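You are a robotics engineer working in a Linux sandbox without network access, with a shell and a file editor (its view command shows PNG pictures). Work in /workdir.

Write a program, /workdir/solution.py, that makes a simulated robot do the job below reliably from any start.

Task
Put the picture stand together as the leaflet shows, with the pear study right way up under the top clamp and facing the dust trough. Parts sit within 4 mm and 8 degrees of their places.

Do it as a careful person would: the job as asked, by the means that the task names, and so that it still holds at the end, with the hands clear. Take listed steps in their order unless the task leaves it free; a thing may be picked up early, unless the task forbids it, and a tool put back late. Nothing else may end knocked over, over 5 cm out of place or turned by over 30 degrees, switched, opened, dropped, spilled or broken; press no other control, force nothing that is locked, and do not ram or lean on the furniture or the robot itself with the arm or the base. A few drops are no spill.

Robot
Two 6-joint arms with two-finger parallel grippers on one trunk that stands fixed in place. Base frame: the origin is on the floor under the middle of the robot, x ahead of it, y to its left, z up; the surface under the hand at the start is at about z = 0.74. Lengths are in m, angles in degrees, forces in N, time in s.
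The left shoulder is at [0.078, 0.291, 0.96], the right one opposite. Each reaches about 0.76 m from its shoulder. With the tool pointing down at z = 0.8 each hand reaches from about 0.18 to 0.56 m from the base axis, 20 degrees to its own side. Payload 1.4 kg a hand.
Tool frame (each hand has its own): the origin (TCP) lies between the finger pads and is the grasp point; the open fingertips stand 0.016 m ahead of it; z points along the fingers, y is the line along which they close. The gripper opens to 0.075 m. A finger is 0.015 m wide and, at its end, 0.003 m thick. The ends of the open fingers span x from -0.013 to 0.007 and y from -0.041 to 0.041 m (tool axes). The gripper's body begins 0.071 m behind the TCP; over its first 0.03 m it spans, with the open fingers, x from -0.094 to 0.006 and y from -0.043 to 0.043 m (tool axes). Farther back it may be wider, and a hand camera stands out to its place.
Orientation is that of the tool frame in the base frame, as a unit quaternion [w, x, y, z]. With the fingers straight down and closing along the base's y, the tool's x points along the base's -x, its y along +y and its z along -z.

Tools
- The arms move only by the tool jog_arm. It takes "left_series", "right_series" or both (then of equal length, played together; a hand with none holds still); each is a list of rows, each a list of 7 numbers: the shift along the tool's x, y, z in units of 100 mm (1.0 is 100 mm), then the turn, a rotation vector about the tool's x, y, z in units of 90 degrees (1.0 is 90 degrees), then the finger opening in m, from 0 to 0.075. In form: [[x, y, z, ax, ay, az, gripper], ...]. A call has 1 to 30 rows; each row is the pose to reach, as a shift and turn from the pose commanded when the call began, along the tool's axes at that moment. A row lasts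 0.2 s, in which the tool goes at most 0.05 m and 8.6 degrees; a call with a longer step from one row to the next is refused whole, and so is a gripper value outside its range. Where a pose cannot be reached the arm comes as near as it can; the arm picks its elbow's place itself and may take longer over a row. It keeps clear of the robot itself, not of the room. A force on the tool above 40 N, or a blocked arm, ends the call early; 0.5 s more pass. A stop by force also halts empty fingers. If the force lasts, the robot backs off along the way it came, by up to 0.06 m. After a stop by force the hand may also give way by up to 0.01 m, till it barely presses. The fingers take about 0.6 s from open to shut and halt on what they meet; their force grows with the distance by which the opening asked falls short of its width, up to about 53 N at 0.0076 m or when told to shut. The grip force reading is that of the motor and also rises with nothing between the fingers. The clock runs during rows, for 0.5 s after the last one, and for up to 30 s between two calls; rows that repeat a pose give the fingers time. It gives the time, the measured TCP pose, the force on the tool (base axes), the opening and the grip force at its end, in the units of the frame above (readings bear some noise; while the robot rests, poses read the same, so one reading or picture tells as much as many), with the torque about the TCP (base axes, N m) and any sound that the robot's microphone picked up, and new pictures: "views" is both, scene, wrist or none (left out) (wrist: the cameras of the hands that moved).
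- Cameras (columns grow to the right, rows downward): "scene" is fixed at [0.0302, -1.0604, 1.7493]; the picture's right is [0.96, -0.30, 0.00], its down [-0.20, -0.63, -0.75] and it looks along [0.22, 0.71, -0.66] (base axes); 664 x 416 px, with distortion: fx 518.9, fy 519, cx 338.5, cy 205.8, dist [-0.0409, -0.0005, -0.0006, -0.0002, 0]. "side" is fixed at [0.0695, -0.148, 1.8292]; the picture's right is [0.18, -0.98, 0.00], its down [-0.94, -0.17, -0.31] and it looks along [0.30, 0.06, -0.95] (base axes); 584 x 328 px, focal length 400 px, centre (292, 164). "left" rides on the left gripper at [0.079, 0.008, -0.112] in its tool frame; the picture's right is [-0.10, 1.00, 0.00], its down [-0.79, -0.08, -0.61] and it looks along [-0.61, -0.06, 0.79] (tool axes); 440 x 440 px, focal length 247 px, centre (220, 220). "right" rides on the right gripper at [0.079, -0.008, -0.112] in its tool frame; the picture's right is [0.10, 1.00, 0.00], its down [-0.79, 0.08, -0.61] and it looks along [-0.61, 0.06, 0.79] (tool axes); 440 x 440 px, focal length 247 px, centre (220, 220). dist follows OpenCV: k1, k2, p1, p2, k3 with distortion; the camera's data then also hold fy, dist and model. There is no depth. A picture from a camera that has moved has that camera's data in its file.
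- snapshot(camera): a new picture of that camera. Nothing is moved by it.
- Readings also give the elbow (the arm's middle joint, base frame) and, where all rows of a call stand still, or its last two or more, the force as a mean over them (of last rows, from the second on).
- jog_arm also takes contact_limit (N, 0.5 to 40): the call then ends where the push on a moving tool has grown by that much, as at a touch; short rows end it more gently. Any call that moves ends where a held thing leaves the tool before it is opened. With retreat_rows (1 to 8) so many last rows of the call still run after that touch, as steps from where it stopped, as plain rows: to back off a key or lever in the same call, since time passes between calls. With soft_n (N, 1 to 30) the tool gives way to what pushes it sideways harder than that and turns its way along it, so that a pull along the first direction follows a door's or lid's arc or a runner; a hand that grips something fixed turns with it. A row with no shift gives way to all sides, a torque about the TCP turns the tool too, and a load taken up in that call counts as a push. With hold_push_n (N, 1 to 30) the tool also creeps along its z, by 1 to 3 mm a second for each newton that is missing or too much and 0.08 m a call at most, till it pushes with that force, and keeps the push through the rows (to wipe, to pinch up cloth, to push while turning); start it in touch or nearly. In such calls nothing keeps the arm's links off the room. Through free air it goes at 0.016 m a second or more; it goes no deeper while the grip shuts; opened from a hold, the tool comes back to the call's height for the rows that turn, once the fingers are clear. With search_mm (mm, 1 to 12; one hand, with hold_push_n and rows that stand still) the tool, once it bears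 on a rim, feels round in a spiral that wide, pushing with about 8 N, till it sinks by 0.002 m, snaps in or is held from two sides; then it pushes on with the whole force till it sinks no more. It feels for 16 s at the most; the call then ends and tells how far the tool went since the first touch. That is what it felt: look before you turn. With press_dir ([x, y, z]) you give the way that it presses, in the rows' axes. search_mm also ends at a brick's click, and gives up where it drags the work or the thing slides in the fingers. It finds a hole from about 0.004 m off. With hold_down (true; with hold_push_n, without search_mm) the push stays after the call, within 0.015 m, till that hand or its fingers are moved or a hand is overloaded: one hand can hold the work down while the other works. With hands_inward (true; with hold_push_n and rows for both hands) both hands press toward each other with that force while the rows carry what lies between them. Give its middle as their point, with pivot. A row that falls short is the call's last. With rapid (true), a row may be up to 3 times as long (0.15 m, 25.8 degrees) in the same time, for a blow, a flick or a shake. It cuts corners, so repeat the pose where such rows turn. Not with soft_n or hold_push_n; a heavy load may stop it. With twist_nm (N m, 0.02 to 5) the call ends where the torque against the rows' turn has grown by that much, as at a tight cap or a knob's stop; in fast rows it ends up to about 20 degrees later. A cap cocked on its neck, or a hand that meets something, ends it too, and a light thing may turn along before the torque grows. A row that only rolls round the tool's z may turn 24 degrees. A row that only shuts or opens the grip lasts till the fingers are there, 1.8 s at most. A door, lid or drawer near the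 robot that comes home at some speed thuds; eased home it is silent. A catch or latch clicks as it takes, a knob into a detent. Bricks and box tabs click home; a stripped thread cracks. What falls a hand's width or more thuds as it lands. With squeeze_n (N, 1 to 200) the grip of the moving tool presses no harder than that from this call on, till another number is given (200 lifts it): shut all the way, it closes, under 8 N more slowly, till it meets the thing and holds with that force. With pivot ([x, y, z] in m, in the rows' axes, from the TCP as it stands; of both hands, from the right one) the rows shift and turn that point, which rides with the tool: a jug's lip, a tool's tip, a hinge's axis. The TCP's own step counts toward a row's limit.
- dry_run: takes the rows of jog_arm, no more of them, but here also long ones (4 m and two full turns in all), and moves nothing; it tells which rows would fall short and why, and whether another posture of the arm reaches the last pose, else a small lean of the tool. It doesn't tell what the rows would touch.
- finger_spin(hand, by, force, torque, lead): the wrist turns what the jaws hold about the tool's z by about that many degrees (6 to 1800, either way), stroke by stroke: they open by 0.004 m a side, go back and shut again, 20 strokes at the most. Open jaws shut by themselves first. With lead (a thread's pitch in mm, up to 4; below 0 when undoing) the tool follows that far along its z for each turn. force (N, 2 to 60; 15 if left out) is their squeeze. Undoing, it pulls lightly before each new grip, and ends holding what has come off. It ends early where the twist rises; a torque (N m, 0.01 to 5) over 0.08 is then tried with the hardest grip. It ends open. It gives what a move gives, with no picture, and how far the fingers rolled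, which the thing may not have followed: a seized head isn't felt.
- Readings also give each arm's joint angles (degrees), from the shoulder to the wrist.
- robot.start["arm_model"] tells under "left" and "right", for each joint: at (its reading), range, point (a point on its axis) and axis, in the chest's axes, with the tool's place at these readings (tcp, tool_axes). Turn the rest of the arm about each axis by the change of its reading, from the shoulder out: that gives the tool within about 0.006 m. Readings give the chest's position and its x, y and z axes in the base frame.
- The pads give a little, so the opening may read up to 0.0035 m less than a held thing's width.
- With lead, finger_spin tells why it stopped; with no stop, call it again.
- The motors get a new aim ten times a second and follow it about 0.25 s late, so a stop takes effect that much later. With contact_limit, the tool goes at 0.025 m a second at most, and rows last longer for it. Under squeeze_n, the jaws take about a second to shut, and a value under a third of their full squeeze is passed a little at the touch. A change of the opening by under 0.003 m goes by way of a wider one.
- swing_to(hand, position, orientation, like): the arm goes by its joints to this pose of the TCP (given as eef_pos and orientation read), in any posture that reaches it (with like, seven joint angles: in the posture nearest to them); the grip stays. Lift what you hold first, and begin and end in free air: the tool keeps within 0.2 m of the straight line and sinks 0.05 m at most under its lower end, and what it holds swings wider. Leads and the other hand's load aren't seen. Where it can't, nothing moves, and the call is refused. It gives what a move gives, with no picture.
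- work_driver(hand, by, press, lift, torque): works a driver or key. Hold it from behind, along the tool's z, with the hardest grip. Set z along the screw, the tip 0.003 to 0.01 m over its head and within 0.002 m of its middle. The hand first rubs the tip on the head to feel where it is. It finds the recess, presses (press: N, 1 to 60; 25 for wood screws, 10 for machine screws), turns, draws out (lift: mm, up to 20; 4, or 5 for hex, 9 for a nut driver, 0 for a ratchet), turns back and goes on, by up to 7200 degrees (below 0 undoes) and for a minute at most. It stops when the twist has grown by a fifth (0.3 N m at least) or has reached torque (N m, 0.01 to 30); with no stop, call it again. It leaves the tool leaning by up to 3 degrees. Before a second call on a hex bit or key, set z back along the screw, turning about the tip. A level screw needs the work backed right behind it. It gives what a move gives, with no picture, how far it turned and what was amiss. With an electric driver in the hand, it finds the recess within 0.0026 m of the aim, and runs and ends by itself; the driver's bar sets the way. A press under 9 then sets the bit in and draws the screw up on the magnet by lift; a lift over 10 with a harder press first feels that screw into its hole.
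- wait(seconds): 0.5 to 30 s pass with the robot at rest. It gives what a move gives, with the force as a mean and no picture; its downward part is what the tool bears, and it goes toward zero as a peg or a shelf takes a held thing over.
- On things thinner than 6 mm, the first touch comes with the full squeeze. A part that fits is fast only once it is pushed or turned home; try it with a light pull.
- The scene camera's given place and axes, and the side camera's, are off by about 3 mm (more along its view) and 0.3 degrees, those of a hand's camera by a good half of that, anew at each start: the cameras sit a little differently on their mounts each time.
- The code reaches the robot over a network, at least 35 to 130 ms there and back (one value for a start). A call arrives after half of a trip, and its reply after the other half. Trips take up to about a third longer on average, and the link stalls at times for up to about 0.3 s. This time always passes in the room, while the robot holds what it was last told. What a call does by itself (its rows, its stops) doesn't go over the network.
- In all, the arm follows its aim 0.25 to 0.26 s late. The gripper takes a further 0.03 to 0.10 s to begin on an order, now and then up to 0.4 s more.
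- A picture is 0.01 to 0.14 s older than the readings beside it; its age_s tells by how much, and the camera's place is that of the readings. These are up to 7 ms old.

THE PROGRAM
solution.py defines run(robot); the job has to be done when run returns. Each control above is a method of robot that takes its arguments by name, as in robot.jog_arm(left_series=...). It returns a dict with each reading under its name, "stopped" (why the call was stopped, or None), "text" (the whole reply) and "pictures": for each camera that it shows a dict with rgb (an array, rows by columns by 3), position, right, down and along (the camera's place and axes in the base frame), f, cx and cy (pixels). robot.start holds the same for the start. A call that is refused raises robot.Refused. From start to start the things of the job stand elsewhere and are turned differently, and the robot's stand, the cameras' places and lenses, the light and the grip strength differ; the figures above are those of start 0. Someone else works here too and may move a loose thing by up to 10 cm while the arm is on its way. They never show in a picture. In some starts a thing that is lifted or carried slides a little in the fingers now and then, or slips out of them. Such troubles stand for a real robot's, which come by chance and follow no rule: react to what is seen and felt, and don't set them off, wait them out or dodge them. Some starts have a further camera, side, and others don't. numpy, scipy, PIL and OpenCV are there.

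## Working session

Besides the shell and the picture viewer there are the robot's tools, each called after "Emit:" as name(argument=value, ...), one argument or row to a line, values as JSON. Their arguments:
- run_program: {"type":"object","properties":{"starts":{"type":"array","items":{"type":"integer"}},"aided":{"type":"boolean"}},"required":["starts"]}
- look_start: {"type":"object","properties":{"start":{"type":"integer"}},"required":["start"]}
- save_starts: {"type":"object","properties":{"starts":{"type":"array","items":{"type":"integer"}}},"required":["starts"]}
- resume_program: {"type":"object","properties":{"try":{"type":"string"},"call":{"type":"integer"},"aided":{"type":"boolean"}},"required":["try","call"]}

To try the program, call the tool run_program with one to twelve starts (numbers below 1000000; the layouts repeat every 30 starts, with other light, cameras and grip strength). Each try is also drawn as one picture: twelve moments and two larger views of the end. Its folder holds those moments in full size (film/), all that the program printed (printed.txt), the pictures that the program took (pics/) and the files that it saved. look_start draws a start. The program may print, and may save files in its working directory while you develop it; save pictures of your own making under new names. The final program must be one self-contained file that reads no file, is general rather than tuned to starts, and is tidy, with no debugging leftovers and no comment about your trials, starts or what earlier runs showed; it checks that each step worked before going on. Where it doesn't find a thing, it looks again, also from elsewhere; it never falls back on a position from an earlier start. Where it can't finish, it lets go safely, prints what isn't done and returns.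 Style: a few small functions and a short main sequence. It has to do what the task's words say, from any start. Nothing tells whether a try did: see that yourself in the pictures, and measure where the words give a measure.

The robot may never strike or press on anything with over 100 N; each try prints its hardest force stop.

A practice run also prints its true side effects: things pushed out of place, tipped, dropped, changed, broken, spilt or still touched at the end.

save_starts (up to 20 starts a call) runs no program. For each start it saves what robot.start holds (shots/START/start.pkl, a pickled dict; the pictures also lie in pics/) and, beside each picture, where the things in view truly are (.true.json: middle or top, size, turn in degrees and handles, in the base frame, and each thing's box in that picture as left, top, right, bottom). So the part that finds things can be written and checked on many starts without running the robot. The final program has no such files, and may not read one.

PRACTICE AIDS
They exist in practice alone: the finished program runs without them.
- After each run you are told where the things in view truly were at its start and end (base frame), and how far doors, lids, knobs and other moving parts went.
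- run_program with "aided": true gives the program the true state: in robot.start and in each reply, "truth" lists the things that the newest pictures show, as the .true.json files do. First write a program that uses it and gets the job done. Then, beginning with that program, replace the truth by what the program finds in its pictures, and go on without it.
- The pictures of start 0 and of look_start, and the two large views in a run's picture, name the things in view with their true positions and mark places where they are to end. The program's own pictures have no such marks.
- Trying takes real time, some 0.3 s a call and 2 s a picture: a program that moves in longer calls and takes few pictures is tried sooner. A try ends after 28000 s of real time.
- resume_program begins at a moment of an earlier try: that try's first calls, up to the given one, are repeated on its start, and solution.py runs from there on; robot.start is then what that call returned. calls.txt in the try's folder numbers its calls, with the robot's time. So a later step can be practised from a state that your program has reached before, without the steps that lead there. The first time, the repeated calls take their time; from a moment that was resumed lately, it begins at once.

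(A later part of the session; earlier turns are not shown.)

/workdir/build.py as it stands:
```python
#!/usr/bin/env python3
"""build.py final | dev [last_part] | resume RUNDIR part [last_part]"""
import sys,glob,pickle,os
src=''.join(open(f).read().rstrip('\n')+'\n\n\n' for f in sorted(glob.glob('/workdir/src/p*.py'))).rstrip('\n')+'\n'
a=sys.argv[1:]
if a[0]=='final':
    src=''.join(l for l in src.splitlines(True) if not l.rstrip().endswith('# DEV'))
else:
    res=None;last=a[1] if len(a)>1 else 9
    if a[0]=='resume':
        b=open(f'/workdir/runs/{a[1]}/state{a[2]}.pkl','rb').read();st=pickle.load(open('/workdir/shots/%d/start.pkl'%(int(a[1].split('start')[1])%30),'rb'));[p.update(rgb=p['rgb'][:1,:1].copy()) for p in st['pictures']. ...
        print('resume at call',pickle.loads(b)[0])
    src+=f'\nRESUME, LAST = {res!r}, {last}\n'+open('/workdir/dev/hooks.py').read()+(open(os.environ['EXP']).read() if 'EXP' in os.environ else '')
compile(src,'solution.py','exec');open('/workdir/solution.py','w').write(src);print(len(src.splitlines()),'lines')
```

```bash
cd /workdir && cat src/p5_plan.py
```

```text
# ---------------------------------------------------------------- the parts and how to hold them

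PAD, FINGER_ROOM, HOVER, LIFT = 0.007, 0.018, 0.01, 0.05
FINGERTIP = np.array([0.0005, 0, 0.016])
STAND_OFF, CLEAR = slide(Z, [-0.04, -0.025])
PARKED, AHEAD = np.array([-60.0, 0, 95, 80, 90, 0]), np.array([0.0, -10, 95, 80, 90, 0])
HANDOVER_COST = 4


class Part(Thing):
    """A loose thing, with its seat on the foot and the ways in which a hand can hold it.

    tips: the points that meet the stand first; depth: how far it goes down from there;
    slant: its turn about x and y as it does so (degrees); slides: how far it may slide down alone;
    holds: a closing axis, the values of x, y and z at which the pads may lie, and a penalty;
    rack: what it stands in at first, and where. Lengths in mm.
    """

    def __init__(self, name, shape, weight, seat, depth, tips, slant, holds, symmetry=1, slides=0, rack=()):
        super().__init__(name, shape, *rack)
        self.seats = shift(np.array(seat) * MM) @ turn(Z, np.arange(symmetry) * 360 / symmetry)
        self.depth, self.tips, self.slides = depth * MM, np.array(tips) * MM, slides * MM
        self.weight, self.slant, self.grasp, self.lost_at = weight, np.r_[0 * Z, slant, 0] * DEG, None, None
        squares = {"x": turn(Z, -90), "y": np.eye(4), "z": turn(X, 90)}
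        tilts = (turn(Y, np.arange(0, 360, 15))[:, None] @ turn(Z, [0, 180]) @ slide(Z, -PAD)).reshape(-1, 4, 4)
        pads, penalties = zip(*((shift(np.array(spot) * MM) @ squares[axis], penalty)
                                for axis, *values, penalty in holds for spot in product(*values)))
        grasps = np.vstack([pad @ tilts for pad in pads])
        clear = self.clears(grasps, self.width(grasps) + FINGER_ROOM) & self.clears(grasps @ STAND_OFF, 0)
        self.grasps, self.penalties = grasps[clear], np.repeat(penalties, len(tilts))[clear]

    @property
    def racked(self):
        return self.shape in (UPRIGHT, STUDY) and self.grasp is None

    def lose(self):
        self.lost_at = np.r_[apply(self.pose, self.shape.bounds).mean(0)[:2], BOARD_TOP]
        self.put(None)

    def clears(self, tools, opening, gap=4 * MM):
        balls = hand_balls(opening)
        return (box_distance(self.shape.boxes, apply(tools, balls[..., :3])) - balls[..., 3]).min(-1) > gap

    def aslant(self, shares=1):
        tip = shift(self.tips.mean(0))
        return tip @ twist(np.multiply.outer(shares, self.slant)) @ inv(tip)

    def lifted(self, lean):
        return slide(Z, LIFT * (1 + abs(lean) / 20)) @ self.pose @ self.aslant()

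    def choose(self, grasp):
        """Notes that a grasp is being tried, so that later plans prefer other ones."""
        distance, angle = apart(grasp, self.grasps)
        self.penalties = self.penalties + 2 * np.exp(-(distance / 0.05) ** 2 - (angle / 40) ** 2)
        return grasp

    def width(self, grasps):
        """How much of the part lies between the pads."""
        points = np.array(list(product([0], np.arange(-0.026, 0.026, 0.5 * MM), (PAD, PAD + 2 * MM))))
        return 2 * np.abs(points[:, 1] * (box_distance(self.shape.boxes, apply(grasps, points)) < 0.1 * MM)).max(-1)

    def gripped(self, arm, grasp, lean=0):
        return -2 * MM < arm.opening - self.width(grasp) < (3 + abs(lean) / 6) * MM

    def square(self, lean=0):
        """Takes the held part to lie flat between the pads, if it is still there."""
        if not self.gripped(self.parent, self.grasp, lean):
            raise Trouble(f"the {self.name} has left the fingers")
        self.local = twist(untwist(self.local @ self.grasp) * [1, 0, 1, 0, 1, 0]) @ inv(self.grasp)

    def slid(self):
        """The poses to which the held part may have slid down between the pads."""
        across = self.parent.pose[:3, 1]
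        poses = slide(np.cross(across, np.cross(across, Z)), np.arange(0, 0.2, 0.012)) @ self.pose
        return poses[box_distance(self.shape.boxes, (inv(poses) @ self.parent.pose)[:, :3, 3]) < 0.012]

    def hooks(self):
        """Tool poses, in the part's frame, with the shut fingertips down beside it or in one of its hollows."""
        up, shape = self.pose[2, :3], self.shape
        depth = min(6 * MM, np.ptp(shape.corners @ up) / 2)
        tips = (shape.points + 9 * MM * (shape.outward - up) - depth * up)[shape.outward @ up > 0.7]
        tools = shift(RANDOM.choice(tips, 100000)) @ random_poses(0, 0, 100000) @ shift(-FINGERTIP)
        tools = tools[tools[:, :3, 2] @ up < -0.7]
        return tools[self.clears(tools, 0, MM) & self.clears(tools @ slide(Z, -6 * MM), 0, MM)]

    def shoved(self, tool, way):
        """The pose into which fingertips would shove the lying part."""
        tip = (tool @ shift(FINGERTIP))[:3, 3]
        lever = (tip - self.pose[:3, 3]) * (X + Y)
        return twist(np.r_[tip + way, np.cross(lever, way) / (lever @ lever + 0.055 ** 2)]) @ shift(-tip) @ self.pose

    def holding_costs(self):
        return self.penalties + 10 * norm((self.grasps @ slide(Z, PAD))[:, :3, 3] - self.shape.bounds.mean(0))


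def stand_parts(board):
    """The parts in the leaflet's order."""
    along, heights, rarely = (-95, -65, -35, 0, 35, 65, 95), (-10, 25, 55, 85, 115, 145, 178), 15
    uprights = [Part(f"{side} upright", UPRIGHT, 0.45, (30, y, 52), 36, [(0, 0, -30)], (-4, 4),
                     [("x", [0], [0], heights, 0), ("x", [0], (-5, 5), heights, rarely),
                      ("y", [0], [0], heights, 0), ("y", (-5, 5), [0], heights, rarely)],
                     symmetry=4, rack=(board, (105, rack, 34)))
                for side, y, rack in (("right", -85, 220), ("left", 85, 310))]
    return uprights + [
        Part("ledge", LEDGE, 1.5, (21, 0, 68), 184, [(9, -85, -10), (9, 85, -10)], (0, -6),
             [("x", [0], along, (-7, 2, 7), 0), ("x", [0], along, (-11, 11), 4), ("z", (-20, 20), along, [0], 0)], slides=77),
        Part("dust trough", TROUGH, 1.1, (-38, 0, 27), 6, [(0, -90, -11), (0, 90, -11)], (0, 2),
             [("x", (-18.5, 0, 18.5), (-75, -35, 0, 35, 75), [8], 0), ("y", [0], (-88.5, 88.5), [8], 0),
              ("x", [0], (-75, 0, 75), [-8], 0), ("z", (-18.5, 18.5), (-75, 0, 75), [0], 0)], symmetry=2),
        Part("pear study", STUDY, 1.2, (8, 0, 135), 8, [(0, -90, -65), (0, 90, -65)], (0, -4),
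             [("x", [0], (-75, -45, -20, 0, 20, 45, 75), (-50, -25, 0, 25, 43, 51), 0),
              ("x", [0], (-88, 88), range(-50, 51, 25), rarely), ("x", [0], range(-75, 76, 25), (-63, 63), rarely)],
             rack=(board, (80, -265, 69))),
        Part("top clamp", CLAMP, 1.3, (21, 0, 200), 42, [(9, -85, 0), (9, 85, 0)], (0, -6),
             [("x", [0], along, (2, 7, 12), 0), ("x", [0], along, (-1, 15), 4), ("z", (-20, 20), (-100, -70, 70, 100), [7], 0)])]


def leaning(degrees):
    """A hand's turn about its fingertips that raises one finger and lowers the other."""
    return slide(Z, 0.022) @ turn(X, degrees) @ slide(Z, -0.022)


# ---------------------------------------------------------------- planning

def strain(margin, gap):
    """The cost of coming near the arm's limits or near an obstacle."""
    return np.where((margin > 2) & (gap > MM), 6 / np.abs(margin) + 5 * MM / (np.abs(gap) + 1e-9), np.inf)


class Planner:
    """Knows where the arms and things are, and works out grasps, routes and vantage points."""

    def __init__(self, robot):
        self.arms = []
        self.arms += [Arm(robot, name, self.arms) for name in ("left", "right")]
        self.board = Thing("work board", BOARD)
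        self.foot = Thing("foot", FOOT, self.board, (20, 0, 0))
        self.parts = stand_parts(self.board)
        self.scenery = [Thing("leaflet", LEAFLET, self.board, (160, 0, -10)), Thing("table", TABLE, at=0 * Z), Thing("trunk", TRUNK, at=0 * Z)]
        self.scenery[0].local = self.scenery[0].local @ turn(Y, 30)
        self.meetings = random_poses([0.28, -0.1, 0.9], [0.42, 0.1, 1.08], 500)

    @property
    def things(self):
        return [self.board, self.foot] + [part for part in self.parts if part.local is not None]

    @property
    def stand(self):
        return [thing for thing in self.things if self.foot in thing.chain()]

    def other(self, arm):
        return self.arms[arm is self.arms[0]]

    def seat(self, part, pose):
        return min(self.foot.pose @ part.seats, key=lambda seat: apart(seat, pose)[1])

    def misfit(self, part):
        """Where the part's tips are, as seen from where they first meet the stand."""
        return apply(part.pose, part.tips) - apply(slide(Z, part.depth) @ self.seat(part, part.pose), part.tips)

    def over_seat(self, part):
        return norm(self.misfit(part)[:, :2]).max() < 0.02

    def entered(self, part):
        aside, sunk = norm(self.misfit(part)[:, :2]), -self.misfit(part)[:, 2]
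        return aside.max() < 0.01 and sunk.mean() > min(0.45 * part.depth, 5 * MM) and sunk.min() > 0.4 * sunk.mean()

    def seated(self, part):
        return (part.parent is self.foot and norm(self.misfit(part).mean(0) + part.depth * Z) < 4 * MM
                and apart(self.seat(part, part.pose), part.pose)[1] < 7.5)

    def balls(self, arm, q, opening=None, without=()):
        """Balls that fill an arm and what it holds."""
        centres, radii = arm_balls(arm.true_links(q), arm.opening if opening is None else opening)
        for part in self.parts:
            if part.parent is arm and part not in without:
                grid = np.array(list(product(*(np.linspace(a, b, int((b - a) / 0.026) + 2) for a, b in part.shape.bounds.T))))
                centres = np.concatenate([centres, apply(arm.true_links(q)[3] @ part.local, grid)], -2)
                radii = np.r_[radii, np.zeros(len(grid))]
        return centres, radii

    def clearance(self, arm, q, opening=None, without=(), beside=None, snug=1):
        """The least gap between an arm and all else; gaps at the fingertips count `snug` times."""
        (centres, radii), other = self.balls(arm, q, opening, without), self.other(arm)
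        opening, beside = arm.opening if opening is None else opening, other.q if beside is None else beside
        distances = [thing.distance(centres) for thing in self.scenery + self.things if thing not in without and not thing.held]
        return np.min([((np.min(distances, 0) - radii) * np.where(radii < 4 * MM, snug, 1)).min(-1),
                       ball_gap(centres, radii, *self.balls(other, beside, None, without)),
                       2 * leeway(arm.links(q), opening, other.links(beside))], 0)

    def rate(self, arm, part, poses, grasps, rest, beside=PARKED, shut=False):
        """The cost, for each grasp, of taking or leaving a part at rest and of holding it in other poses."""
        q, margin = arm.reach(np.array([rest @ grasps @ away for away in (STAND_OFF, np.eye(4))] + [pose @ grasps for pose in poses]))
        margin, gap = np.minimum(margin[0] + 2, margin[1:].min(0)), np.zeros(len(grasps))
        if (fit := margin > 2).any():
            openings = part.width(grasps[fit]) + FINGER_ROOM * (np.arange(len(q)) < 2)[:, None]
            gap[fit] = self.clearance(arm, q[:, fit], 0 if shut else openings, [part], beside, snug=3).min(0)
        return strain(margin, gap)

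    def placing_costs(self, arm, part, grasps):
        """Costs by release pose and grasp, and those poses; some parts may slide the last bit."""
        costs, releases = [], []
        for seat, short in product(self.foot.pose @ part.seats, np.arange(0, part.slides + MM, 7 * MM)):
            heights = np.linspace(short, part.depth + 3 * HOVER, 5)
            poses = slide(Z, heights) @ seat @ part.aslant(heights > part.depth)
            costs.append(self.rate(arm, part, poses, grasps, poses[0]) + 50 * short)
            releases.append(poses[0])
        awkward = 15 * norm(grasps[:, None, :3, 3] - part.tips).max(1) + 20 * np.abs(grasps[:, 2, 1])
        return np.array(costs) + awkward, releases

    def meeting_margins(self, arm, grasps):
        return arm.reach(self.meetings[:, None] @ grasps)[1]

    @staticmethod
    def hand_gaps(part, grasps, grasp):
        """The gaps between hands at each of the grasps and a hand at the one grasp."""
        ones, other = (hand_balls(part.width(g) + FINGER_ROOM) for g in (grasps, grasp))
        return ball_gap(apply(grasps, ones[..., :3]), other[:, 3], apply(grasp, other[:, :3]), other[:, 3])

    def onward_costs(self, arm, part, grasps):
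        """What it takes to seat a part from each grasp, by way of the other hand if need be."""
        costs = np.minimum(self.placing_costs(arm, part, grasps)[0].min(0), 4 * HANDOVER_COST)
        theirs = self.placing_costs(self.other(arm), part, part.grasps)[0].min(0) + part.penalties + HANDOVER_COST
        useful = [k for k in np.argsort(theirs)[:25] if theirs[k] < costs.min() + 3]
        mine = self.meeting_margins(arm, grasps) > 8 if useful else None
        for k in useful:
            meet = (mine & (self.meeting_margins(self.other(arm), part.grasps[k]) > 8)).sum(0) > 2
            apart_enough = self.hand_gaps(part, grasps, part.grasps[k]) > 0.016
            costs = np.where(meet & apart_enough, np.minimum(costs, theirs[k]), costs)
        return costs

    def plan_pick(self, part):
        """The best arm, grasp and lean with which to take a part up, if there are any."""
        options = [(np.inf,)]
        leans = [4] if part.racked else [10, 20, 28, 36] if part.shape is STUDY else [6, 12]
        for lean, arm in product([0, *np.outer(leans, [-1, 1]).flat], self.arms):
            costs = self.rate(arm, part, [part.pose, part.lifted(lean)], part.grasps @ leaning(lean), part.pose)
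            costs += part.holding_costs() + lean ** 2 / 16
            hopeful = costs < min(options, key=first)[0]
            if lean and hopeful.any():
                hopeful[hopeful] = part.clears(part.grasps[hopeful] @ leaning(lean), part.width(part.grasps[hopeful]) + FINGER_ROOM, 0)
            if hopeful.any():
                costs = costs[hopeful] + self.onward_costs(arm, part, part.grasps[hopeful])
                options.append((costs.min(), arm, part.grasps[hopeful][costs.argmin()], lean))
        if len(options) > 1: log("approach", *(lambda c, a, g, l: (round(float(c), 1), a.name, describe(g), "lean", l))(*min(options, key=first)))  # DEV
        return min(options, key=first)[1:]

    def plan_drag(self, part):
        """For a part that no hand can take: an arm whose shut fingers can shove it, and their first and last pose."""
        start, others, hooks = part.pose, [thing for thing in self.things if thing is not part], part.hooks()
        for length, heading, arm in product((0.045, 0.08), turn(Z, np.arange(0, 360, 45))[:, :3, 0], self.arms):
            head_on = inv(start) @ shift(0.016 * rotate(turn(Z, [-45, 45]), heading)) @ start
            tools, pull = hooks[~part.clears(head_on[:, None] @ hooks, 0, 0).any(0)], slide(heading, length)
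            costs = self.rate(arm, part, [pull @ start], tools, start, shut=True) + 20 * (start @ tools)[:, 2, 2]
            if costs.min(initial=np.inf) == np.inf:
                continue
            tool = start @ tools[costs.argmin()]
            part.put(dropped(part.shape, part.shoved(tool, (length - 5 * MM) * heading), others), self.board)
            helps = part.pose[2, 3] < start[2, 3] + 3 * MM and part.pose[0, 3] > min(start[0, 3], 0.26) and self.plan_pick(part)
            log("drag", arm.name, describe(tools[costs.argmin()]), round(costs.min(), 1), pull[:3, 3] / MM, untwist(inv(start) @ part.pose) / spread(1, 1), bool(helps))  # DEV
            part.put(start, self.board)
            if helps:
                return arm, tool, pull @ tool
        raise Trouble(f"no hand can take the {part.name}")

    def plan_handover(self, part):
        """Where a held part is to meet the other hand, and that hand's grasp."""
        giver, taker, held = part.parent, self.other(part.parent), inv(part.local)
        gaps = self.hand_gaps(part, part.grasps, held)
        grasps, gaps, holding = (values[gaps > 0.01] for values in (part.grasps, gaps, part.holding_costs()))
        q, margin = giver.reach(self.meetings @ held)
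        giving = strain(margin, self.clearance(giver, q, beside=PARKED) - 0.02)
        costs = giving[:, None] + self.onward_costs(taker, part, grasps) + holding
        rough = costs + strain(self.meeting_margins(taker, grasps), gaps)
        options = []
        for k in np.argsort(rough.min(1))[:40]:
            some = np.argsort(rough[k])[:20]
            rated = costs[k, some] + self.rate(taker, part, [], grasps[some], self.meetings[k], q[k])
            options.append((rated.min(), self.meetings[k], grasps[some[rated.argmin()]]))
        cost, meeting, grasp = min(options, key=first)
        if cost == np.inf:
            raise Trouble(f"the hands cannot pass the {part.name}")
        log("plan_handover", part.name, round(cost, 1), describe(grasp))  # DEV
        return meeting, part.choose(grasp)

    def route(self, arm, goal):
        """Joint angles along a clear way to the goal, by two waypoints that are bred from random ones."""
        def curves(vias, count):
            t = (1 - np.cos(np.linspace(0, np.pi, count)))[:, None] / 2
            return (1 - t) ** 3 * arm.q + 3 * t * (1 - t) * ((1 - t) * vias[:, :1] + t * vias[:, 1:]) + t ** 3 * goal

        ends = np.minimum(self.clearance(arm, np.array([arm.q, goal])), 0.03) - 2 * MM
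        kept = np.array([np.linspace(arm.q, goal, 4)[1:3], [arm.q, goal]])
        for generation, width in enumerate((1, 30, 20, 10) + (50, 35, 25, 15, 5) * 3):
            vias, sizes = kept[RANDOM.integers(len(kept), size=40 if generation else 1)], width * RANDOM.random((1, 2, 1))
            turned = vias + sizes * RANDOM.normal(size=vias.shape)
            shifted = shift(5 * MM * width * RANDOM.normal(size=(len(vias), 2, 3))) @ arm.links(vias if width < 30 else np.array([arm.q, goal]))[3]
            vias = np.vstack([kept, turned, arm.solve(shifted)[0]])
            vias = np.clip(vias, arm.limits[0] + [0, 0, 24, 2, 14, 2], arm.limits[1] - [0, 0, 10, 2, 14, 2])
            paths = curves(vias, 36)
            steps = norm(np.diff(apply(arm.links(paths)[3], HAND_BALLS[[6, -1], :3]), axis=1)).max(-1)
            gone, gaps = np.c_[np.zeros(len(vias)), steps.cumsum(1)], self.clearance(arm, paths)
            wanted = np.minimum(np.minimum(ends[0] + 0.12 * gone, ends[1] + 0.12 * (gone[:, -1:] - gone)), 0.028)
            lack = (np.maximum(wanted - gaps, 0) / (np.maximum(wanted, 0) + 4 * MM)).max(1)
            order = np.argsort(5 * lack + gone[:, -1] + 10 * np.maximum(wanted - gaps, 0).mean(1))
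            kept, lack = vias[order[:5]], lack[order[0]]
            if lack <= 0.02 * generation:
                break
        if lack > 0.2: log("route", arm.name, lack, generation, ends / MM)  # DEV
        if lack > 0.5:
            raise Trouble(f"the {arm.name} arm finds no clear way")
        span = np.abs(np.diff(curves(kept, 36)[0], axis=0)).max(1).sum()
        return curves(kept, int(span / 5) + 3)[0, 1:]

    def sharpness(self, arm, q, points, steepness=-1):
        """How well the hand's camera would place a group of points, as an information matrix."""
        cameras = arm.true_links(q)[3] @ arm.mount
        eyes = cameras[:, None, :3, 3]
        rays, ranges = unit(points - eyes), norm(points - eyes)
        seen = lookup(open_field(arm, []), arm.pixels(apply(inv(cameras), points))) & (rays[..., 2] < -steepness)
        for thing in self.things + [PEDESTAL]:
            seen &= ~thing.hides(eyes, points)
        centres, radii = self.other(arm).bulk()
        depths = rays @ np.swapaxes(centres - eyes, 1, 2)
        crossed = norm(centres - eyes)[:, None] ** 2 - depths ** 2 < (radii + 4 * MM) ** 2
        seen &= ~(crossed & (depths > 0) & (depths < ranges[..., None] + 0.05)).any(-1)
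        weights = seen * seen.mean(1, keepdims=True) ** 2 / np.maximum(ranges, 0.2) ** 2 / len(points)
        return weights.sum(1)[:, None, None] * np.eye(3) - np.einsum("np,npi,npj->nij", weights, rays, rays)

    def vantage(self, arm, groups, sweep=(), steepness=0.25):
        """Joint angles from which a hand sees groups of points best, clear of the other arm's sweep."""
        count, other = int(5000 / (1 - steepness)), self.other(arm)
        aims = shift(np.vstack(groups).mean(0)) @ random_poses(-0.05, 0.05, count)
        aims = aims[aims[:, 2, 2] < -steepness]
        cameras = aims @ slide(Z, -RANDOM.uniform(0.18, 0.5, len(aims))) @ turn(X, -24)
        q, margin = arm.reach(cameras @ inv(arm.mount))
        q = np.vstack([arm.q, q[margin > 5][:700]])
        gaps = [self.clearance(arm, q)] + [ball_gap(*self.balls(arm, q), *self.balls(other, step)) for step in sweep]
        q = q[np.min(gaps, 0) > 0.04][:300]
        if not len(q):
            raise Trouble(f"the {arm.name} hand finds no place to look from")
        merit = -0.006 * np.abs(q - arm.q).max(1)
        for points, weight in [(points, 1 / len(groups)) for points in groups] + [(edge_points([self.foot]), 0.3)]:
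            known = 0.2 * np.eye(3) + 0.3 * bool(len(sweep)) * self.sharpness(other, other.q[None], points)
            merit += weight * np.linalg.slogdet(known + self.sharpness(arm, q, points, steepness))[1]
        return q[merit.argmax()]


def edge_points(things, near=None):
    """Some points just outside the things' edges: from all over, or those next to a place."""
    points = np.vstack([apply(thing.pose, thing.shape.points + MM * thing.shape.outward) for thing in things])
    if near is not None:
        points = points[np.argsort(norm(points - near))[:60]]
    return RANDOM.permutation(points)[:30]
```

```bash
cd /workdir && cat src/p6_watch.py
```

```text
# ---------------------------------------------------------------- finding things

FAINT, SEEN, SURE = 0.35, 0.43, 0.5  # shares of a thing's edges that the pictures bear out
AT_REST = spread(0.3, 0.5)
NEAR = [spread(1, 1), spread(2.5, 1.5)]
IN_HAND = [spread((slip, 1, slip), (0.3, slip, 0.3)) for slip in (1.5, 3, 3, 7, 7)] + [spread((5, 1, 3), (4, 3, 0.3))]


class Watcher(Planner):
    """Keeps the poses of hands and things up to date with the cameras."""

    def __init__(self, robot):
        super().__init__(robot)
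        self.robot, self.scene = robot, Eye("scene", robot.start["pictures"]["scene"])

    def travel(self, arm, q):
        if np.abs(q - arm.q).max() > 1.5:
            arm.follow(self.route(arm, q))

    def park(self):
        """Takes the empty hands out of the way; one may have to wait for the other."""
        empty = [arm for arm in self.arms if arm.grip]
        with suppress(Trouble):
            self.travel(empty[0], PARKED)
        for arm in empty[::-1]:
            self.travel(arm, PARKED)

    def photograph(self, eyes):
        reply = self.robot.wait(seconds=0.5)
        for arm in self.arms:
            arm.read(reply)
        return [View(eye, self.arms, self.robot.snapshot(camera=eye.name)["pictures"][eye.name]) for eye in eyes]

    def orient(self, view, unsure=None):
        """Finds a camera's pose from the things at rest; ignores them if they do not show clearly."""
        eye, things, start = view.eye, self.things, view.eye.pose
        landmarks, results = [thing for thing in things if not thing.held and unsure not in thing.chain()], []
        while len(results) < 4 and not any(share > 0.68 for share, _ in results):
            align_eye(view, things, landmarks)
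            refine([view], things, {eye: (start, eye.pose_doubt())}, landmarks)
            results.append((support([view], things, landmarks), eye.pose))
            eye.pose = start
        share, eye.pose = max(results, key=first)
        log("orient", eye.name, np.round([r[0] for r in results], 2), untwist(inv(start) @ eye.pose) / spread(1, 1))  # DEV
        if share < SURE:
            eye.pose, view.ignored = start, landmarks

    def look(self, eyes, subject=None, slacks=NEAR, guesses=()):
        """Takes pictures and fits the hands' poses to them, and a subject's within one of its slacks."""
        views, things = self.photograph(eyes), self.things
        priors = {eye: (eye.pose, eye.pose_doubt()) for eye in eyes}
        for view in views:
            self.orient(view, subject)
        for thing in things[1:]:
            priors[thing] = self.seat(thing, thing.pose) if self.seated(thing) else thing.pose, np.diag(AT_REST ** 2)
        if subject:
            starts = [(subject.pose, slack) for slack in slacks] + [(guess, IN_HAND[3]) for guess in guesses]
            fits = [(*match(views, things, subject, guess, slack), slack, guess) for guess, slack in starts]
            *_, pose, slack, guess = max(fits, key=lambda fit: fit[0] - 2 * fit[3][0] / MM)
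            log("match", [(int(f[0]), round(float(f[1]), 2)) for f in fits])  # DEV
            subject.put(pose, subject.parent)
            priors[subject] = guess, np.diag(slack ** 2)
        places = {part: part.local for part in self.parts if part is not subject and not self.seated(part)}
        for node, doubt in refine(views, things, priors).items():
            if node in self.arms:
                node.learn(node.q, node.pose, doubt)
            elif node in places:
                node.local = places[node]
        for view in views:
            view.eye = copy(view.eye)
        keep(self, views, subject)  # DEV
        return views

    def spot_board(self):
        """Tries to find the board, and all that has its place on it, in the scene camera."""
        self.board.put(np.eye(4))
        tops = [(apply(thing.pose, thing.shape.points[top]), thing.shape.along[top])
                for thing in (self.board, self.foot) for top in [thing.shape.outward[:, 2] > 0]]
        poses = twist(RANDOM.uniform([0.3, -0.45, BOARD_TOP, 0, 0, -0.4], [0.6, 0.3, BOARD_TOP, 0, 0, 0.4], (60000, 6)))
        views, slack, results = self.photograph([self.scene]), spread((10, 10, 0.01), (0.001, 0.001, 2)), []
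        guesses = distinct(likeliest(views[0], poses, *map(np.vstack, zip(*tops))), 5)
        for _ in range(12):
            self.board.put(guesses.pop() if guesses else max(results, key=first)[1] @ twist(RANDOM.normal(0, slack)))
            for _ in range(3):
                refine(views, self.things, {self.board: (self.board.pose, np.diag(slack ** 2))})
            results.append((support(views, self.things, self.things), self.board.pose))
        share, self.board.local = max(results, key=first)
        log("board", np.round([r[0] for r in results], 2), untwist(self.board.pose) / spread(1, 1))  # DEV
        return share > 0.6

    def survey(self):
        for posture in (PARKED, AHEAD) * 2:
            if self.spot_board():
                return self.find()
            for arm in self.arms:
                arm.follow(np.linspace(arm.q, posture, 20))
        raise Trouble("the work board is not to be seen")

    def overview(self, place=None):
        """Pictures of one place or of the whole work place: two from each free hand and one from the scene camera."""
        patch, views = np.array(list(product(np.linspace(-0.18, 0.18, 6), np.linspace(-0.18, 0.18, 7), [0.03]))), []
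        for arm, y in product([arm for arm in self.arms if arm.grip], (0.15, 0.3)):
            with suppress(Trouble):
                if not views or views[-1].eye.name != arm.name:
                    self.park()
                    arm.set_grip(WIDE_OPEN)
                if place is None:
                    points = apply(self.board.pose, patch - 0.05 * X - arm.sign * y * Y)
                else:
                    points = 0.7 * patch + RANDOM.normal(place, [0.04, 0.04, 0])
                self.travel(arm, self.vantage(arm, [points], steepness=0.7))
                views += self.look([arm])
        return views + self.look([self.scene])

    def accept(self, views, known, thing, pose):
        """Places a thing if the pictures bear the pose out; plain shapes are easily mimicked and must show well."""
        twin = copy(thing)
        twin.put(pose)
        weights = edge_weights(views, known + [twin], [twin])[0]
        evidence = (weights - 0.45).sum() * presence(views, known + [twin], [twin])
        log("identify", thing.name, [("", int((weights - 0.45).sum()), round(float(weights.mean()), 2)), int(evidence)], untwist(pose) / spread(1, 1))  # DEV
        if evidence < 32 or weights.mean() < (0.55 if len(thing.shape.boxes) > 1 else 0.72):
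            return None
        thing.put(pose, self.board)
        return thing

    def identify(self, views, doubted, any_way_up, guesses=lambda views: []):
        """Places the one of the doubted things that fits the pictures best, if any does, and gives it."""
        known = [thing for thing in self.things if set(doubted).isdisjoint(thing.chain())]
        options = [(thing, rest @ shift(-thing.shape.bounds.mean(0)))
                   for thing in doubted for rest in thing.shape.rests[:None if any_way_up else 1]]
        views = [view.without(known) for view in views]
        edges = stray_edges(views, [thing for thing in known if thing.shape is STUDY] + self.scenery)
        fits = [match_lying(views, known, thing, rest, spot)
                for thing, rest in options for spot in sightings(edges, rotate(rest, thing.shape.corners))]
        fits += [match_lying(views, known, *options[0], pose @ inv(options[0][1]), 0) for pose in guesses(views)]
        for option in options * 3:
            fits.append(match_lying(views, known, *option, max(fits, key=first)[-1]))
        for roll in (0, 180, -25, 25, 0):
            fits.append(match_lying(views, known, *max(fits, key=first)[1:], roll))
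        _, thing, rest, spot = max(fits, key=first)
        return self.accept(views, known, thing, spot @ rest)

    def seek(self, part):
        """Looks for a part around where it was lost; it may lie or lean anyhow, or be in its seat."""
        def guesses(views):
            places = RANDOM.normal(part.lost_at, 0.07, (25, 3))
            return [self.foot.pose @ part.seats[0]] + [tumbled(views, part.shape, place) for place in places]

        if self.identify(self.overview(part.lost_at), [part], True, guesses) and self.over_seat(part):
            part.put(part.pose, self.foot)

    def find(self):
        """Looks the work place over until the places of the foot and of all parts are known."""
        loose = [self.foot] + [part for part in self.parts if part.parent in (None, self.board) and not part.racked]
        for attempt in range(3):
            for part in self.parts:
                if part.local is None and part.lost_at is not None:
                    self.seek(part)
            views = self.overview()
            shares = {thing: 0 if thing.local is None else presence(views, self.things, [thing]) for thing in loose}
            log("presence", [(t.name[-6:], round(float(s), 2)) for t, s in shares.items() if s])  # DEV
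            doubted = [thing for thing in shares if shares[thing] < SURE]
            while doubted and (found := self.identify(views, doubted, any_way_up=attempt > 0)):
                doubted.remove(found)
            keep(self, views)  # DEV
            missing = [thing for thing in doubted if shares[thing] < FAINT]
            if not missing:
                return
        raise Trouble(f"the {missing[0].name} is not to be seen")
```

```bash
cd /workdir && cat src/p7_task.py
```

```text
# ---------------------------------------------------------------- putting together

class Fitter(Watcher):
    """Takes the parts up and seats them."""

    def move(self, arm, pose):
        self.travel(arm, arm.reach(pose)[0])

    def watch(self, arm, groups, *poses):
        """Brings the other hand to where it sees groups of points while this one goes through poses."""
        sweep = np.vstack([np.linspace(arm.q, arm.reach(pose)[0], 3) for pose in poses])
        self.travel(self.other(arm), self.vantage(self.other(arm), groups, sweep))

    def confirm(self, views, subjects, least=FAINT):
        log("presence", subjects[0].name, round(presence(views, self.things, subjects), 2))  # DEV
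        if presence(views, self.things, subjects) < least:
            raise Trouble(f"the {subjects[0].name} is not where it should be")

    @staticmethod
    def grasp(arm, part, grasp, lean=0):
        """Closes a hand that stands before a part on it."""
        before, tool = part.pose @ grasp @ np.array([CLEAR, np.eye(4)]) @ leaning(lean)
        arm.settle(before, 3 * MM)
        arm.settle(tool, 2 * MM)
        log("grasp error", untwist(inv(tool) @ arm.pose) / spread(1, 1))  # DEV
        if apart(arm.pose, tool)[0] > 8 * MM:
            raise Trouble(f"something keeps the fingers off the {part.name}")
        arm.set_grip(0)
        log("closed", arm.opening, untwist(inv(tool) @ arm.pose) / spread(1, 1))  # DEV
        if not part.gripped(arm, grasp, lean):
            raise Trouble(f"the fingers missed the {part.name}")
        part.put(part.pose, arm)
        part.grasp = grasp
        part.square(lean)
        arm.load = part.weight * Z, apply(part.local, part.shape.bounds).mean(0)
        arm.relax()

    def check_hold(self, part, and_stand=False):
        """Looks how a part sits in the fingers."""
        part.square()
        arm, expected, slid = part.parent, part.pose, part.slid()
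        views = self.look(self.arms, part, IN_HAND)
        if presence(views, self.things, [part]) < SURE:
            views = self.look(self.arms, part, IN_HAND, slid)
        log("in hand", untwist(part.local @ part.grasp) / spread(1, 1), part.parent.opening)  # DEV
        if (sunk := (expected - part.pose)[2, 3]) > 0.02:
            arm.glide(slide(Z, sunk) @ arm.pose)
            raise Trouble(f"the {part.name} has slid far in the fingers")
        if (about := self.wrong_way(views, part)) is not None:
            part.local, part.grasp = part.local @ about, about @ part.grasp
            raise Trouble(f"the {part.name} is the other way round")
        self.confirm(views, [part])
        if and_stand:
            self.confirm(views, self.stand)

    def wrong_way(self, views, part):
        """The half turn, if any, by which a held part differs from what it was taken for when it lay."""
        if part.shape is STUDY:
            return picture_turn(*np.vstack([view.face_colours(part) for view in views]).T)
        if part.shape not in (LEDGE, CLAMP):
            return None
        pose = part.pose
        kept, turned = (match(views, self.things, part, guess, IN_HAND[1])[0] for guess in pose @ turn(Z, [0, 180]))
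        log("facing", int(kept - turned))  # DEV
        part.put(pose, part.parent)
        return turn(Z, 180) if turned > kept + 15 else None

    def let_go(self, arm):
        arm.relax()
        arm.grip, arm.load = min(arm.opening + FINGER_ROOM, WIDE_OPEN), NO_LOAD
        arm.relax()
        retreats = arm.pose @ slide(Z, [-0.04, -0.055, -0.07])
        q, margin = arm.reach(retreats)
        arm.glide(retreats[strain(margin, self.clearance(arm, q)).argmin()])

    def approach(self, arm, part, opening, tool, onward):
        """Brings a hand before a pose on a part, and looks with both hands just where the part is."""
        self.park()
        arm.set_grip(opening)
        self.move(arm, part.pose @ tool @ STAND_OFF)
        self.watch(arm, [edge_points([part])], part.pose @ tool, onward)
        self.confirm(self.look(self.arms, part), [part], SEEN)

    def drag(self, part):
        """Shoves a part with the shut fingers to where a hand can take it."""
        arm, start, end = self.plan_drag(part)
        start, end = inv(part.pose) @ np.array([start, end])
        self.approach(arm, part, MM, start, part.pose @ end)
        arm.settle(part.pose @ start @ slide(Z, -0.015))
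        arm.glide(part.pose @ start, 4 * MM)
        log("hooked", untwist(inv(part.pose @ start) @ arm.pose) / spread(1, 1))  # DEV
        arm.glide(part.pose @ end, 4 * MM, push=1.5 * rotate(part.pose, unit((end - start)[:3, 3])))
        log("dragged", rotate(part.pose, (end - start)[:3, 3]) / MM, (arm.pose - part.pose @ end)[:3, 3] / MM)  # DEV
        arm.relax()
        arm.glide(arm.pose @ STAND_OFF)
        part.lose()

    def pick(self, part):
        if not (plan := self.plan_pick(part)):
            return self.drag(part)
        arm, grasp, lean = plan
        tool = part.choose(grasp) @ leaning(lean)
        self.approach(arm, part, part.width(grasp) + FINGER_ROOM, tool, part.lifted(lean) @ tool)
        self.grasp(arm, part, grasp, lean)
        if not self.entered(part):
            arm.glide(part.lifted(lean) @ inv(part.local), 0.008)
            self.check_hold(part)

    def hand_over(self, part):
        giver, taker = part.parent, self.other(part.parent)
        meeting, grasp = self.plan_handover(part)
        self.move(giver, meeting @ inv(part.local))
        taker.set_grip(part.width(grasp) + FINGER_ROOM)
        self.watch(giver, [edge_points([part])], giver.pose)
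        self.check_hold(part)
        self.move(taker, part.pose @ grasp @ STAND_OFF)
        self.look([taker])
        self.grasp(taker, part, grasp)
        self.let_go(giver)

    def lean(self, part):
        """How far the tops of the uprights are off their places, if the part goes over them."""
        tops = [(upright.pose - self.seat(upright, upright.pose)) @ np.r_[UPRIGHT.bounds[1] * Z, 1] for upright in self.parts[:2]]
        return np.mean(tops, 0)[:3] * (X + Y) * (part.shape in (LEDGE, CLAMP))

    def tools(self, part, offsets, slants=0):
        """Tool poses that hold a part's tips at offsets from where they meet the stand, more or less aslant."""
        return self.seat(part, part.pose) @ shift(part.depth * Z + offsets) @ part.aslant(slants) @ inv(part.local)

    def line_up(self, part, release):
        """Brings a part over its seat, and the other hand to where it can watch."""
        self.move(part.parent, slide(Z, part.depth + 3 * HOVER) @ self.seat(part, release) @ part.aslant() @ inv(part.local))
        openings = np.vstack([edge_points(self.stand, tip) for tip in apply(part.pose, part.tips)])
        self.watch(part.parent, [edge_points([part]), openings], release @ inv(part.local))
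        self.check_hold(part, and_stand=True)

    def feel_in(self, part):
        """Sets a part down aslant beside its place, wags it across till it drops in, and rights it."""
        arm, aside = part.parent, -3 * MM * np.array([1, bool(part.slant[0]), 0])
        arm.settle(self.tools(part, aside + HOVER * Z, 1), points=apply(part.local, part.tips))
        log("before look", self.misfit(part).ravel() / MM)  # DEV
        self.check_hold(part, and_stand=True)
        middle = self.lean(part)
        log("after look", self.misfit(part).ravel() / MM, "lean", middle / MM)  # DEV
        arm.settle(self.tools(part, middle + aside + 5 * MM * Z, 1), points=apply(part.local, part.tips))
        arm.glide(self.tools(part, middle + aside - MM * Z, 1), 2 * MM)
        log("touch", self.misfit(part).ravel() / MM)  # DEV
        t = np.linspace(0, 1, 25)[:, None]
        self.rub(part, middle + aside * (1 - 2 * t) + 3 * MM * Y * np.sin(6 * np.pi * t) - MM * Z, 1)
        log("swept", self.misfit(part).ravel() / MM)  # DEV
        t, sunk = t[::2], max(-self.misfit(part)[:, 2].mean(), MM)
        depths = np.minimum(sunk + t * min(2 * sunk, 0.01), part.depth)
        self.rub(part, middle - aside * (1 - t) + MM * Y * np.sin(4 * np.pi * t) - depths * Z, 1 - t[:, 0])
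        log("righted", self.misfit(part).ravel() / MM)  # DEV

    def rub(self, part, offsets, slants=0, press=2):
        """Moves a part's tips through offsets, pressing them down (N) and pushing them along."""
        push = press * (rotate(part.pose, 0.5 * unit(np.gradient(offsets, axis=0) * (X + Y))) - Z)
        path = part.parent.reach(self.tools(part, offsets, slants))[0]
        part.parent.follow(path, push, apply(part.local, part.tips).mean(0))

    def enter(self, part):
        for _ in range(4):
            self.feel_in(part)
            self.check_hold(part)
            log("seen", self.misfit(part).ravel() / MM, untwist(inv(self.seat(part, part.pose)) @ part.pose)[3:] / DEG)  # DEV
            if self.entered(part):
                return
            part.parent.glide(slide(Z, 0.015) @ part.parent.pose, 5 * MM)
        raise Trouble(f"the {part.name} does not go in")

    def lower(self, part, short):
        """Lowers a part that has entered, in stages, easing off where it binds."""
        arm, bottom = part.parent, short - part.depth
        for _ in range(3 + int(-bottom / 0.025)):
            height = max(self.misfit(part)[:, 2].mean() - 0.025, bottom)
            arm.glide(self.tools(part, height * Z), 4 * MM, push=-Z * (height == -part.depth), at=apply(part.local, part.tips).mean(0))
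            log("down", self.misfit(part).ravel() / MM, "wanted", round(height / MM))  # DEV
            if self.misfit(part)[:, 2].max() > height + 7 * MM:
                arm.relax()
                part.square()
                self.look(self.arms, part, IN_HAND)
                if part.shape is CLAMP:
                    self.gather(part)
            elif height == bottom:
                return

    def gather(self, clamp):
        """Sways the clamp to and fro in the uprights' play, so that its lips catch a leaning picture."""
        sway = np.outer(np.sin(np.linspace(0, 2 * np.pi, 25)), -5 * MM * X)
        self.rub(clamp, sway + (self.misfit(clamp)[:, 2].mean() - 3 * MM) * Z)
        log("gathered", self.misfit(clamp).ravel() / MM)  # DEV

    def place(self, part, release):
        arm, short = part.parent, round((release - self.seat(part, release))[2, 3], 3)
        if not self.entered(part):
            self.line_up(part, release)
            self.enter(part)
        self.lower(part, short)
        part.put(self.seat(part, release), self.foot)
        self.let_go(arm)
        self.check_seat(arm, part)

    def check_seat(self, arm, part):
        """Looks whether a part that has left a hand is in its seat, is stuck above it or has gone."""
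        self.watch(arm, [edge_points([part])], arm.pose)
        views = self.look(self.arms, part, [AT_REST])
        seat, fits = self.seat(part, part.pose), []
        for guess in slide(Z, np.r_[0, 0:part.depth + 4 * MM:4 * MM]) @ seat:
            _, share, pose = match(views, self.things, part, guess, NEAR[1])
            fits.append((share + 0.06 * self.seated(part), pose))
        share, pose = max(fits, key=first)
        part.put(pose, self.foot)
        log("seated", self.seated(part) * 1, round(share, 2), untwist(inv(seat) @ pose) / spread(1, 1), "foot", untwist(self.foot.local) / spread(1, 1))  # DEV
        if share < SURE:
            part.lose()

    def step(self, part):
        """Does what comes next for a part."""
        if part.local is None:
            return self.find()
        if not part.held:
            return self.pick(part)
        costs, releases = self.placing_costs(part.parent, part, inv(part.local)[None])
        log("placing cost", costs.min())  # DEV
        if not self.entered(part):
            self.travel(self.other(part.parent), PARKED)
            if costs.min() > 3 * HANDOVER_COST:
                return self.hand_over(part)
        self.place(part, releases[costs.argmin()])

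    def recover(self, part):
        """Gets the hands clear after a trouble and looks for everything anew; a held part stays held."""
        holder = part.parent if part.held else None
        fallen = part.held and not part.gripped(holder, part.grasp)
        for arm in self.arms:
            with suppress(Trouble):
                if fallen or arm is not holder:
                    self.let_go(arm)
                elif self.over_seat(part):
                    arm.glide(slide(Z, 2 * HOVER) @ arm.pose, 4 * MM)
        if fallen and self.over_seat(part):
            part.put(self.seat(part, part.pose), self.foot)
            self.check_seat(holder, part)
        elif fallen:
            part.lose()
        elif holder:
            self.watch(holder, [edge_points([part])], holder.pose)
            self.check_hold(part)
        self.find()

    def fit(self, part):
        for _ in range(16):
            if self.seated(part):
                return
            try:
                self.step(part)
            except Trouble as trouble:
                print(f"Looking again: {trouble}.")
                log("TROUBLE", trouble)  # DEV
                with suppress(Trouble):
                    self.recover(part)
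        raise Trouble(f"the {part.name} could not be seated")

    def inspect(self):
        """Looks whether all parts are still in the finished stand."""
        arm = self.arms[0]
        self.park()
        self.travel(arm, self.vantage(arm, [edge_points([part]) for part in self.parts]))
        views = self.look([arm, self.scene])
        for part in self.parts:
            self.confirm(views, [part])

    def set_down(self, part):
        """Lays a held part down, where there is room, as flat as the hand can."""
        arm = part.parent
        poses = random_poses([0.3, -0.6, 0], [0.5, 0.6, 0], 20000)
        heights = rotate(poses, part.shape.corners)[..., 2]
        poses = (slide(Z, BOARD_TOP + 3 * MM - heights.min(1)) @ poses)[np.argsort(np.ptp(heights, axis=1))]
        q, margin = arm.reach(poses @ inv(part.local))
        for tool in poses[margin > 15][self.clearance(arm, q[margin > 15], WIDE_OPEN) > 2 * MM][:1] @ inv(part.local):
            self.move(arm, slide(Z, LIFT) @ tool)
            arm.glide(tool, 5 * MM)
            part.put(part.pose, self.board)
            self.let_go(arm)

    def finish(self):
        """Frees the hands, takes them away and tells what is not done."""
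        for part in self.parts:
            if not self.seated(part):
                print(f"Not done: the {part.name} is not in its place.")
            if part.held:
                with suppress(Trouble):
                    self.set_down(part)
        with suppress(Trouble):
            self.park()


def run(robot):
    fitter = Fitter(robot)
    try:
        fitter.survey()
        for part in fitter.parts:
            fitter.fit(part)
        fitter.inspect()
    except (Trouble, robot.Refused) as trouble:
        print(f"Giving up: {trouble}.")
    fitter.finish()
```

```bash
cd /workdir && rm -rf /tmp/src_034 && cp -r src /tmp/src_034 && ./build.py dev && grep -c "dropping" solution.py; df -h /workdir | tail -1; du -sh runs
```

```text
1759 lines
0
/dev/vda        252G  7.3G   74G   9% /
5.6G	runs
```

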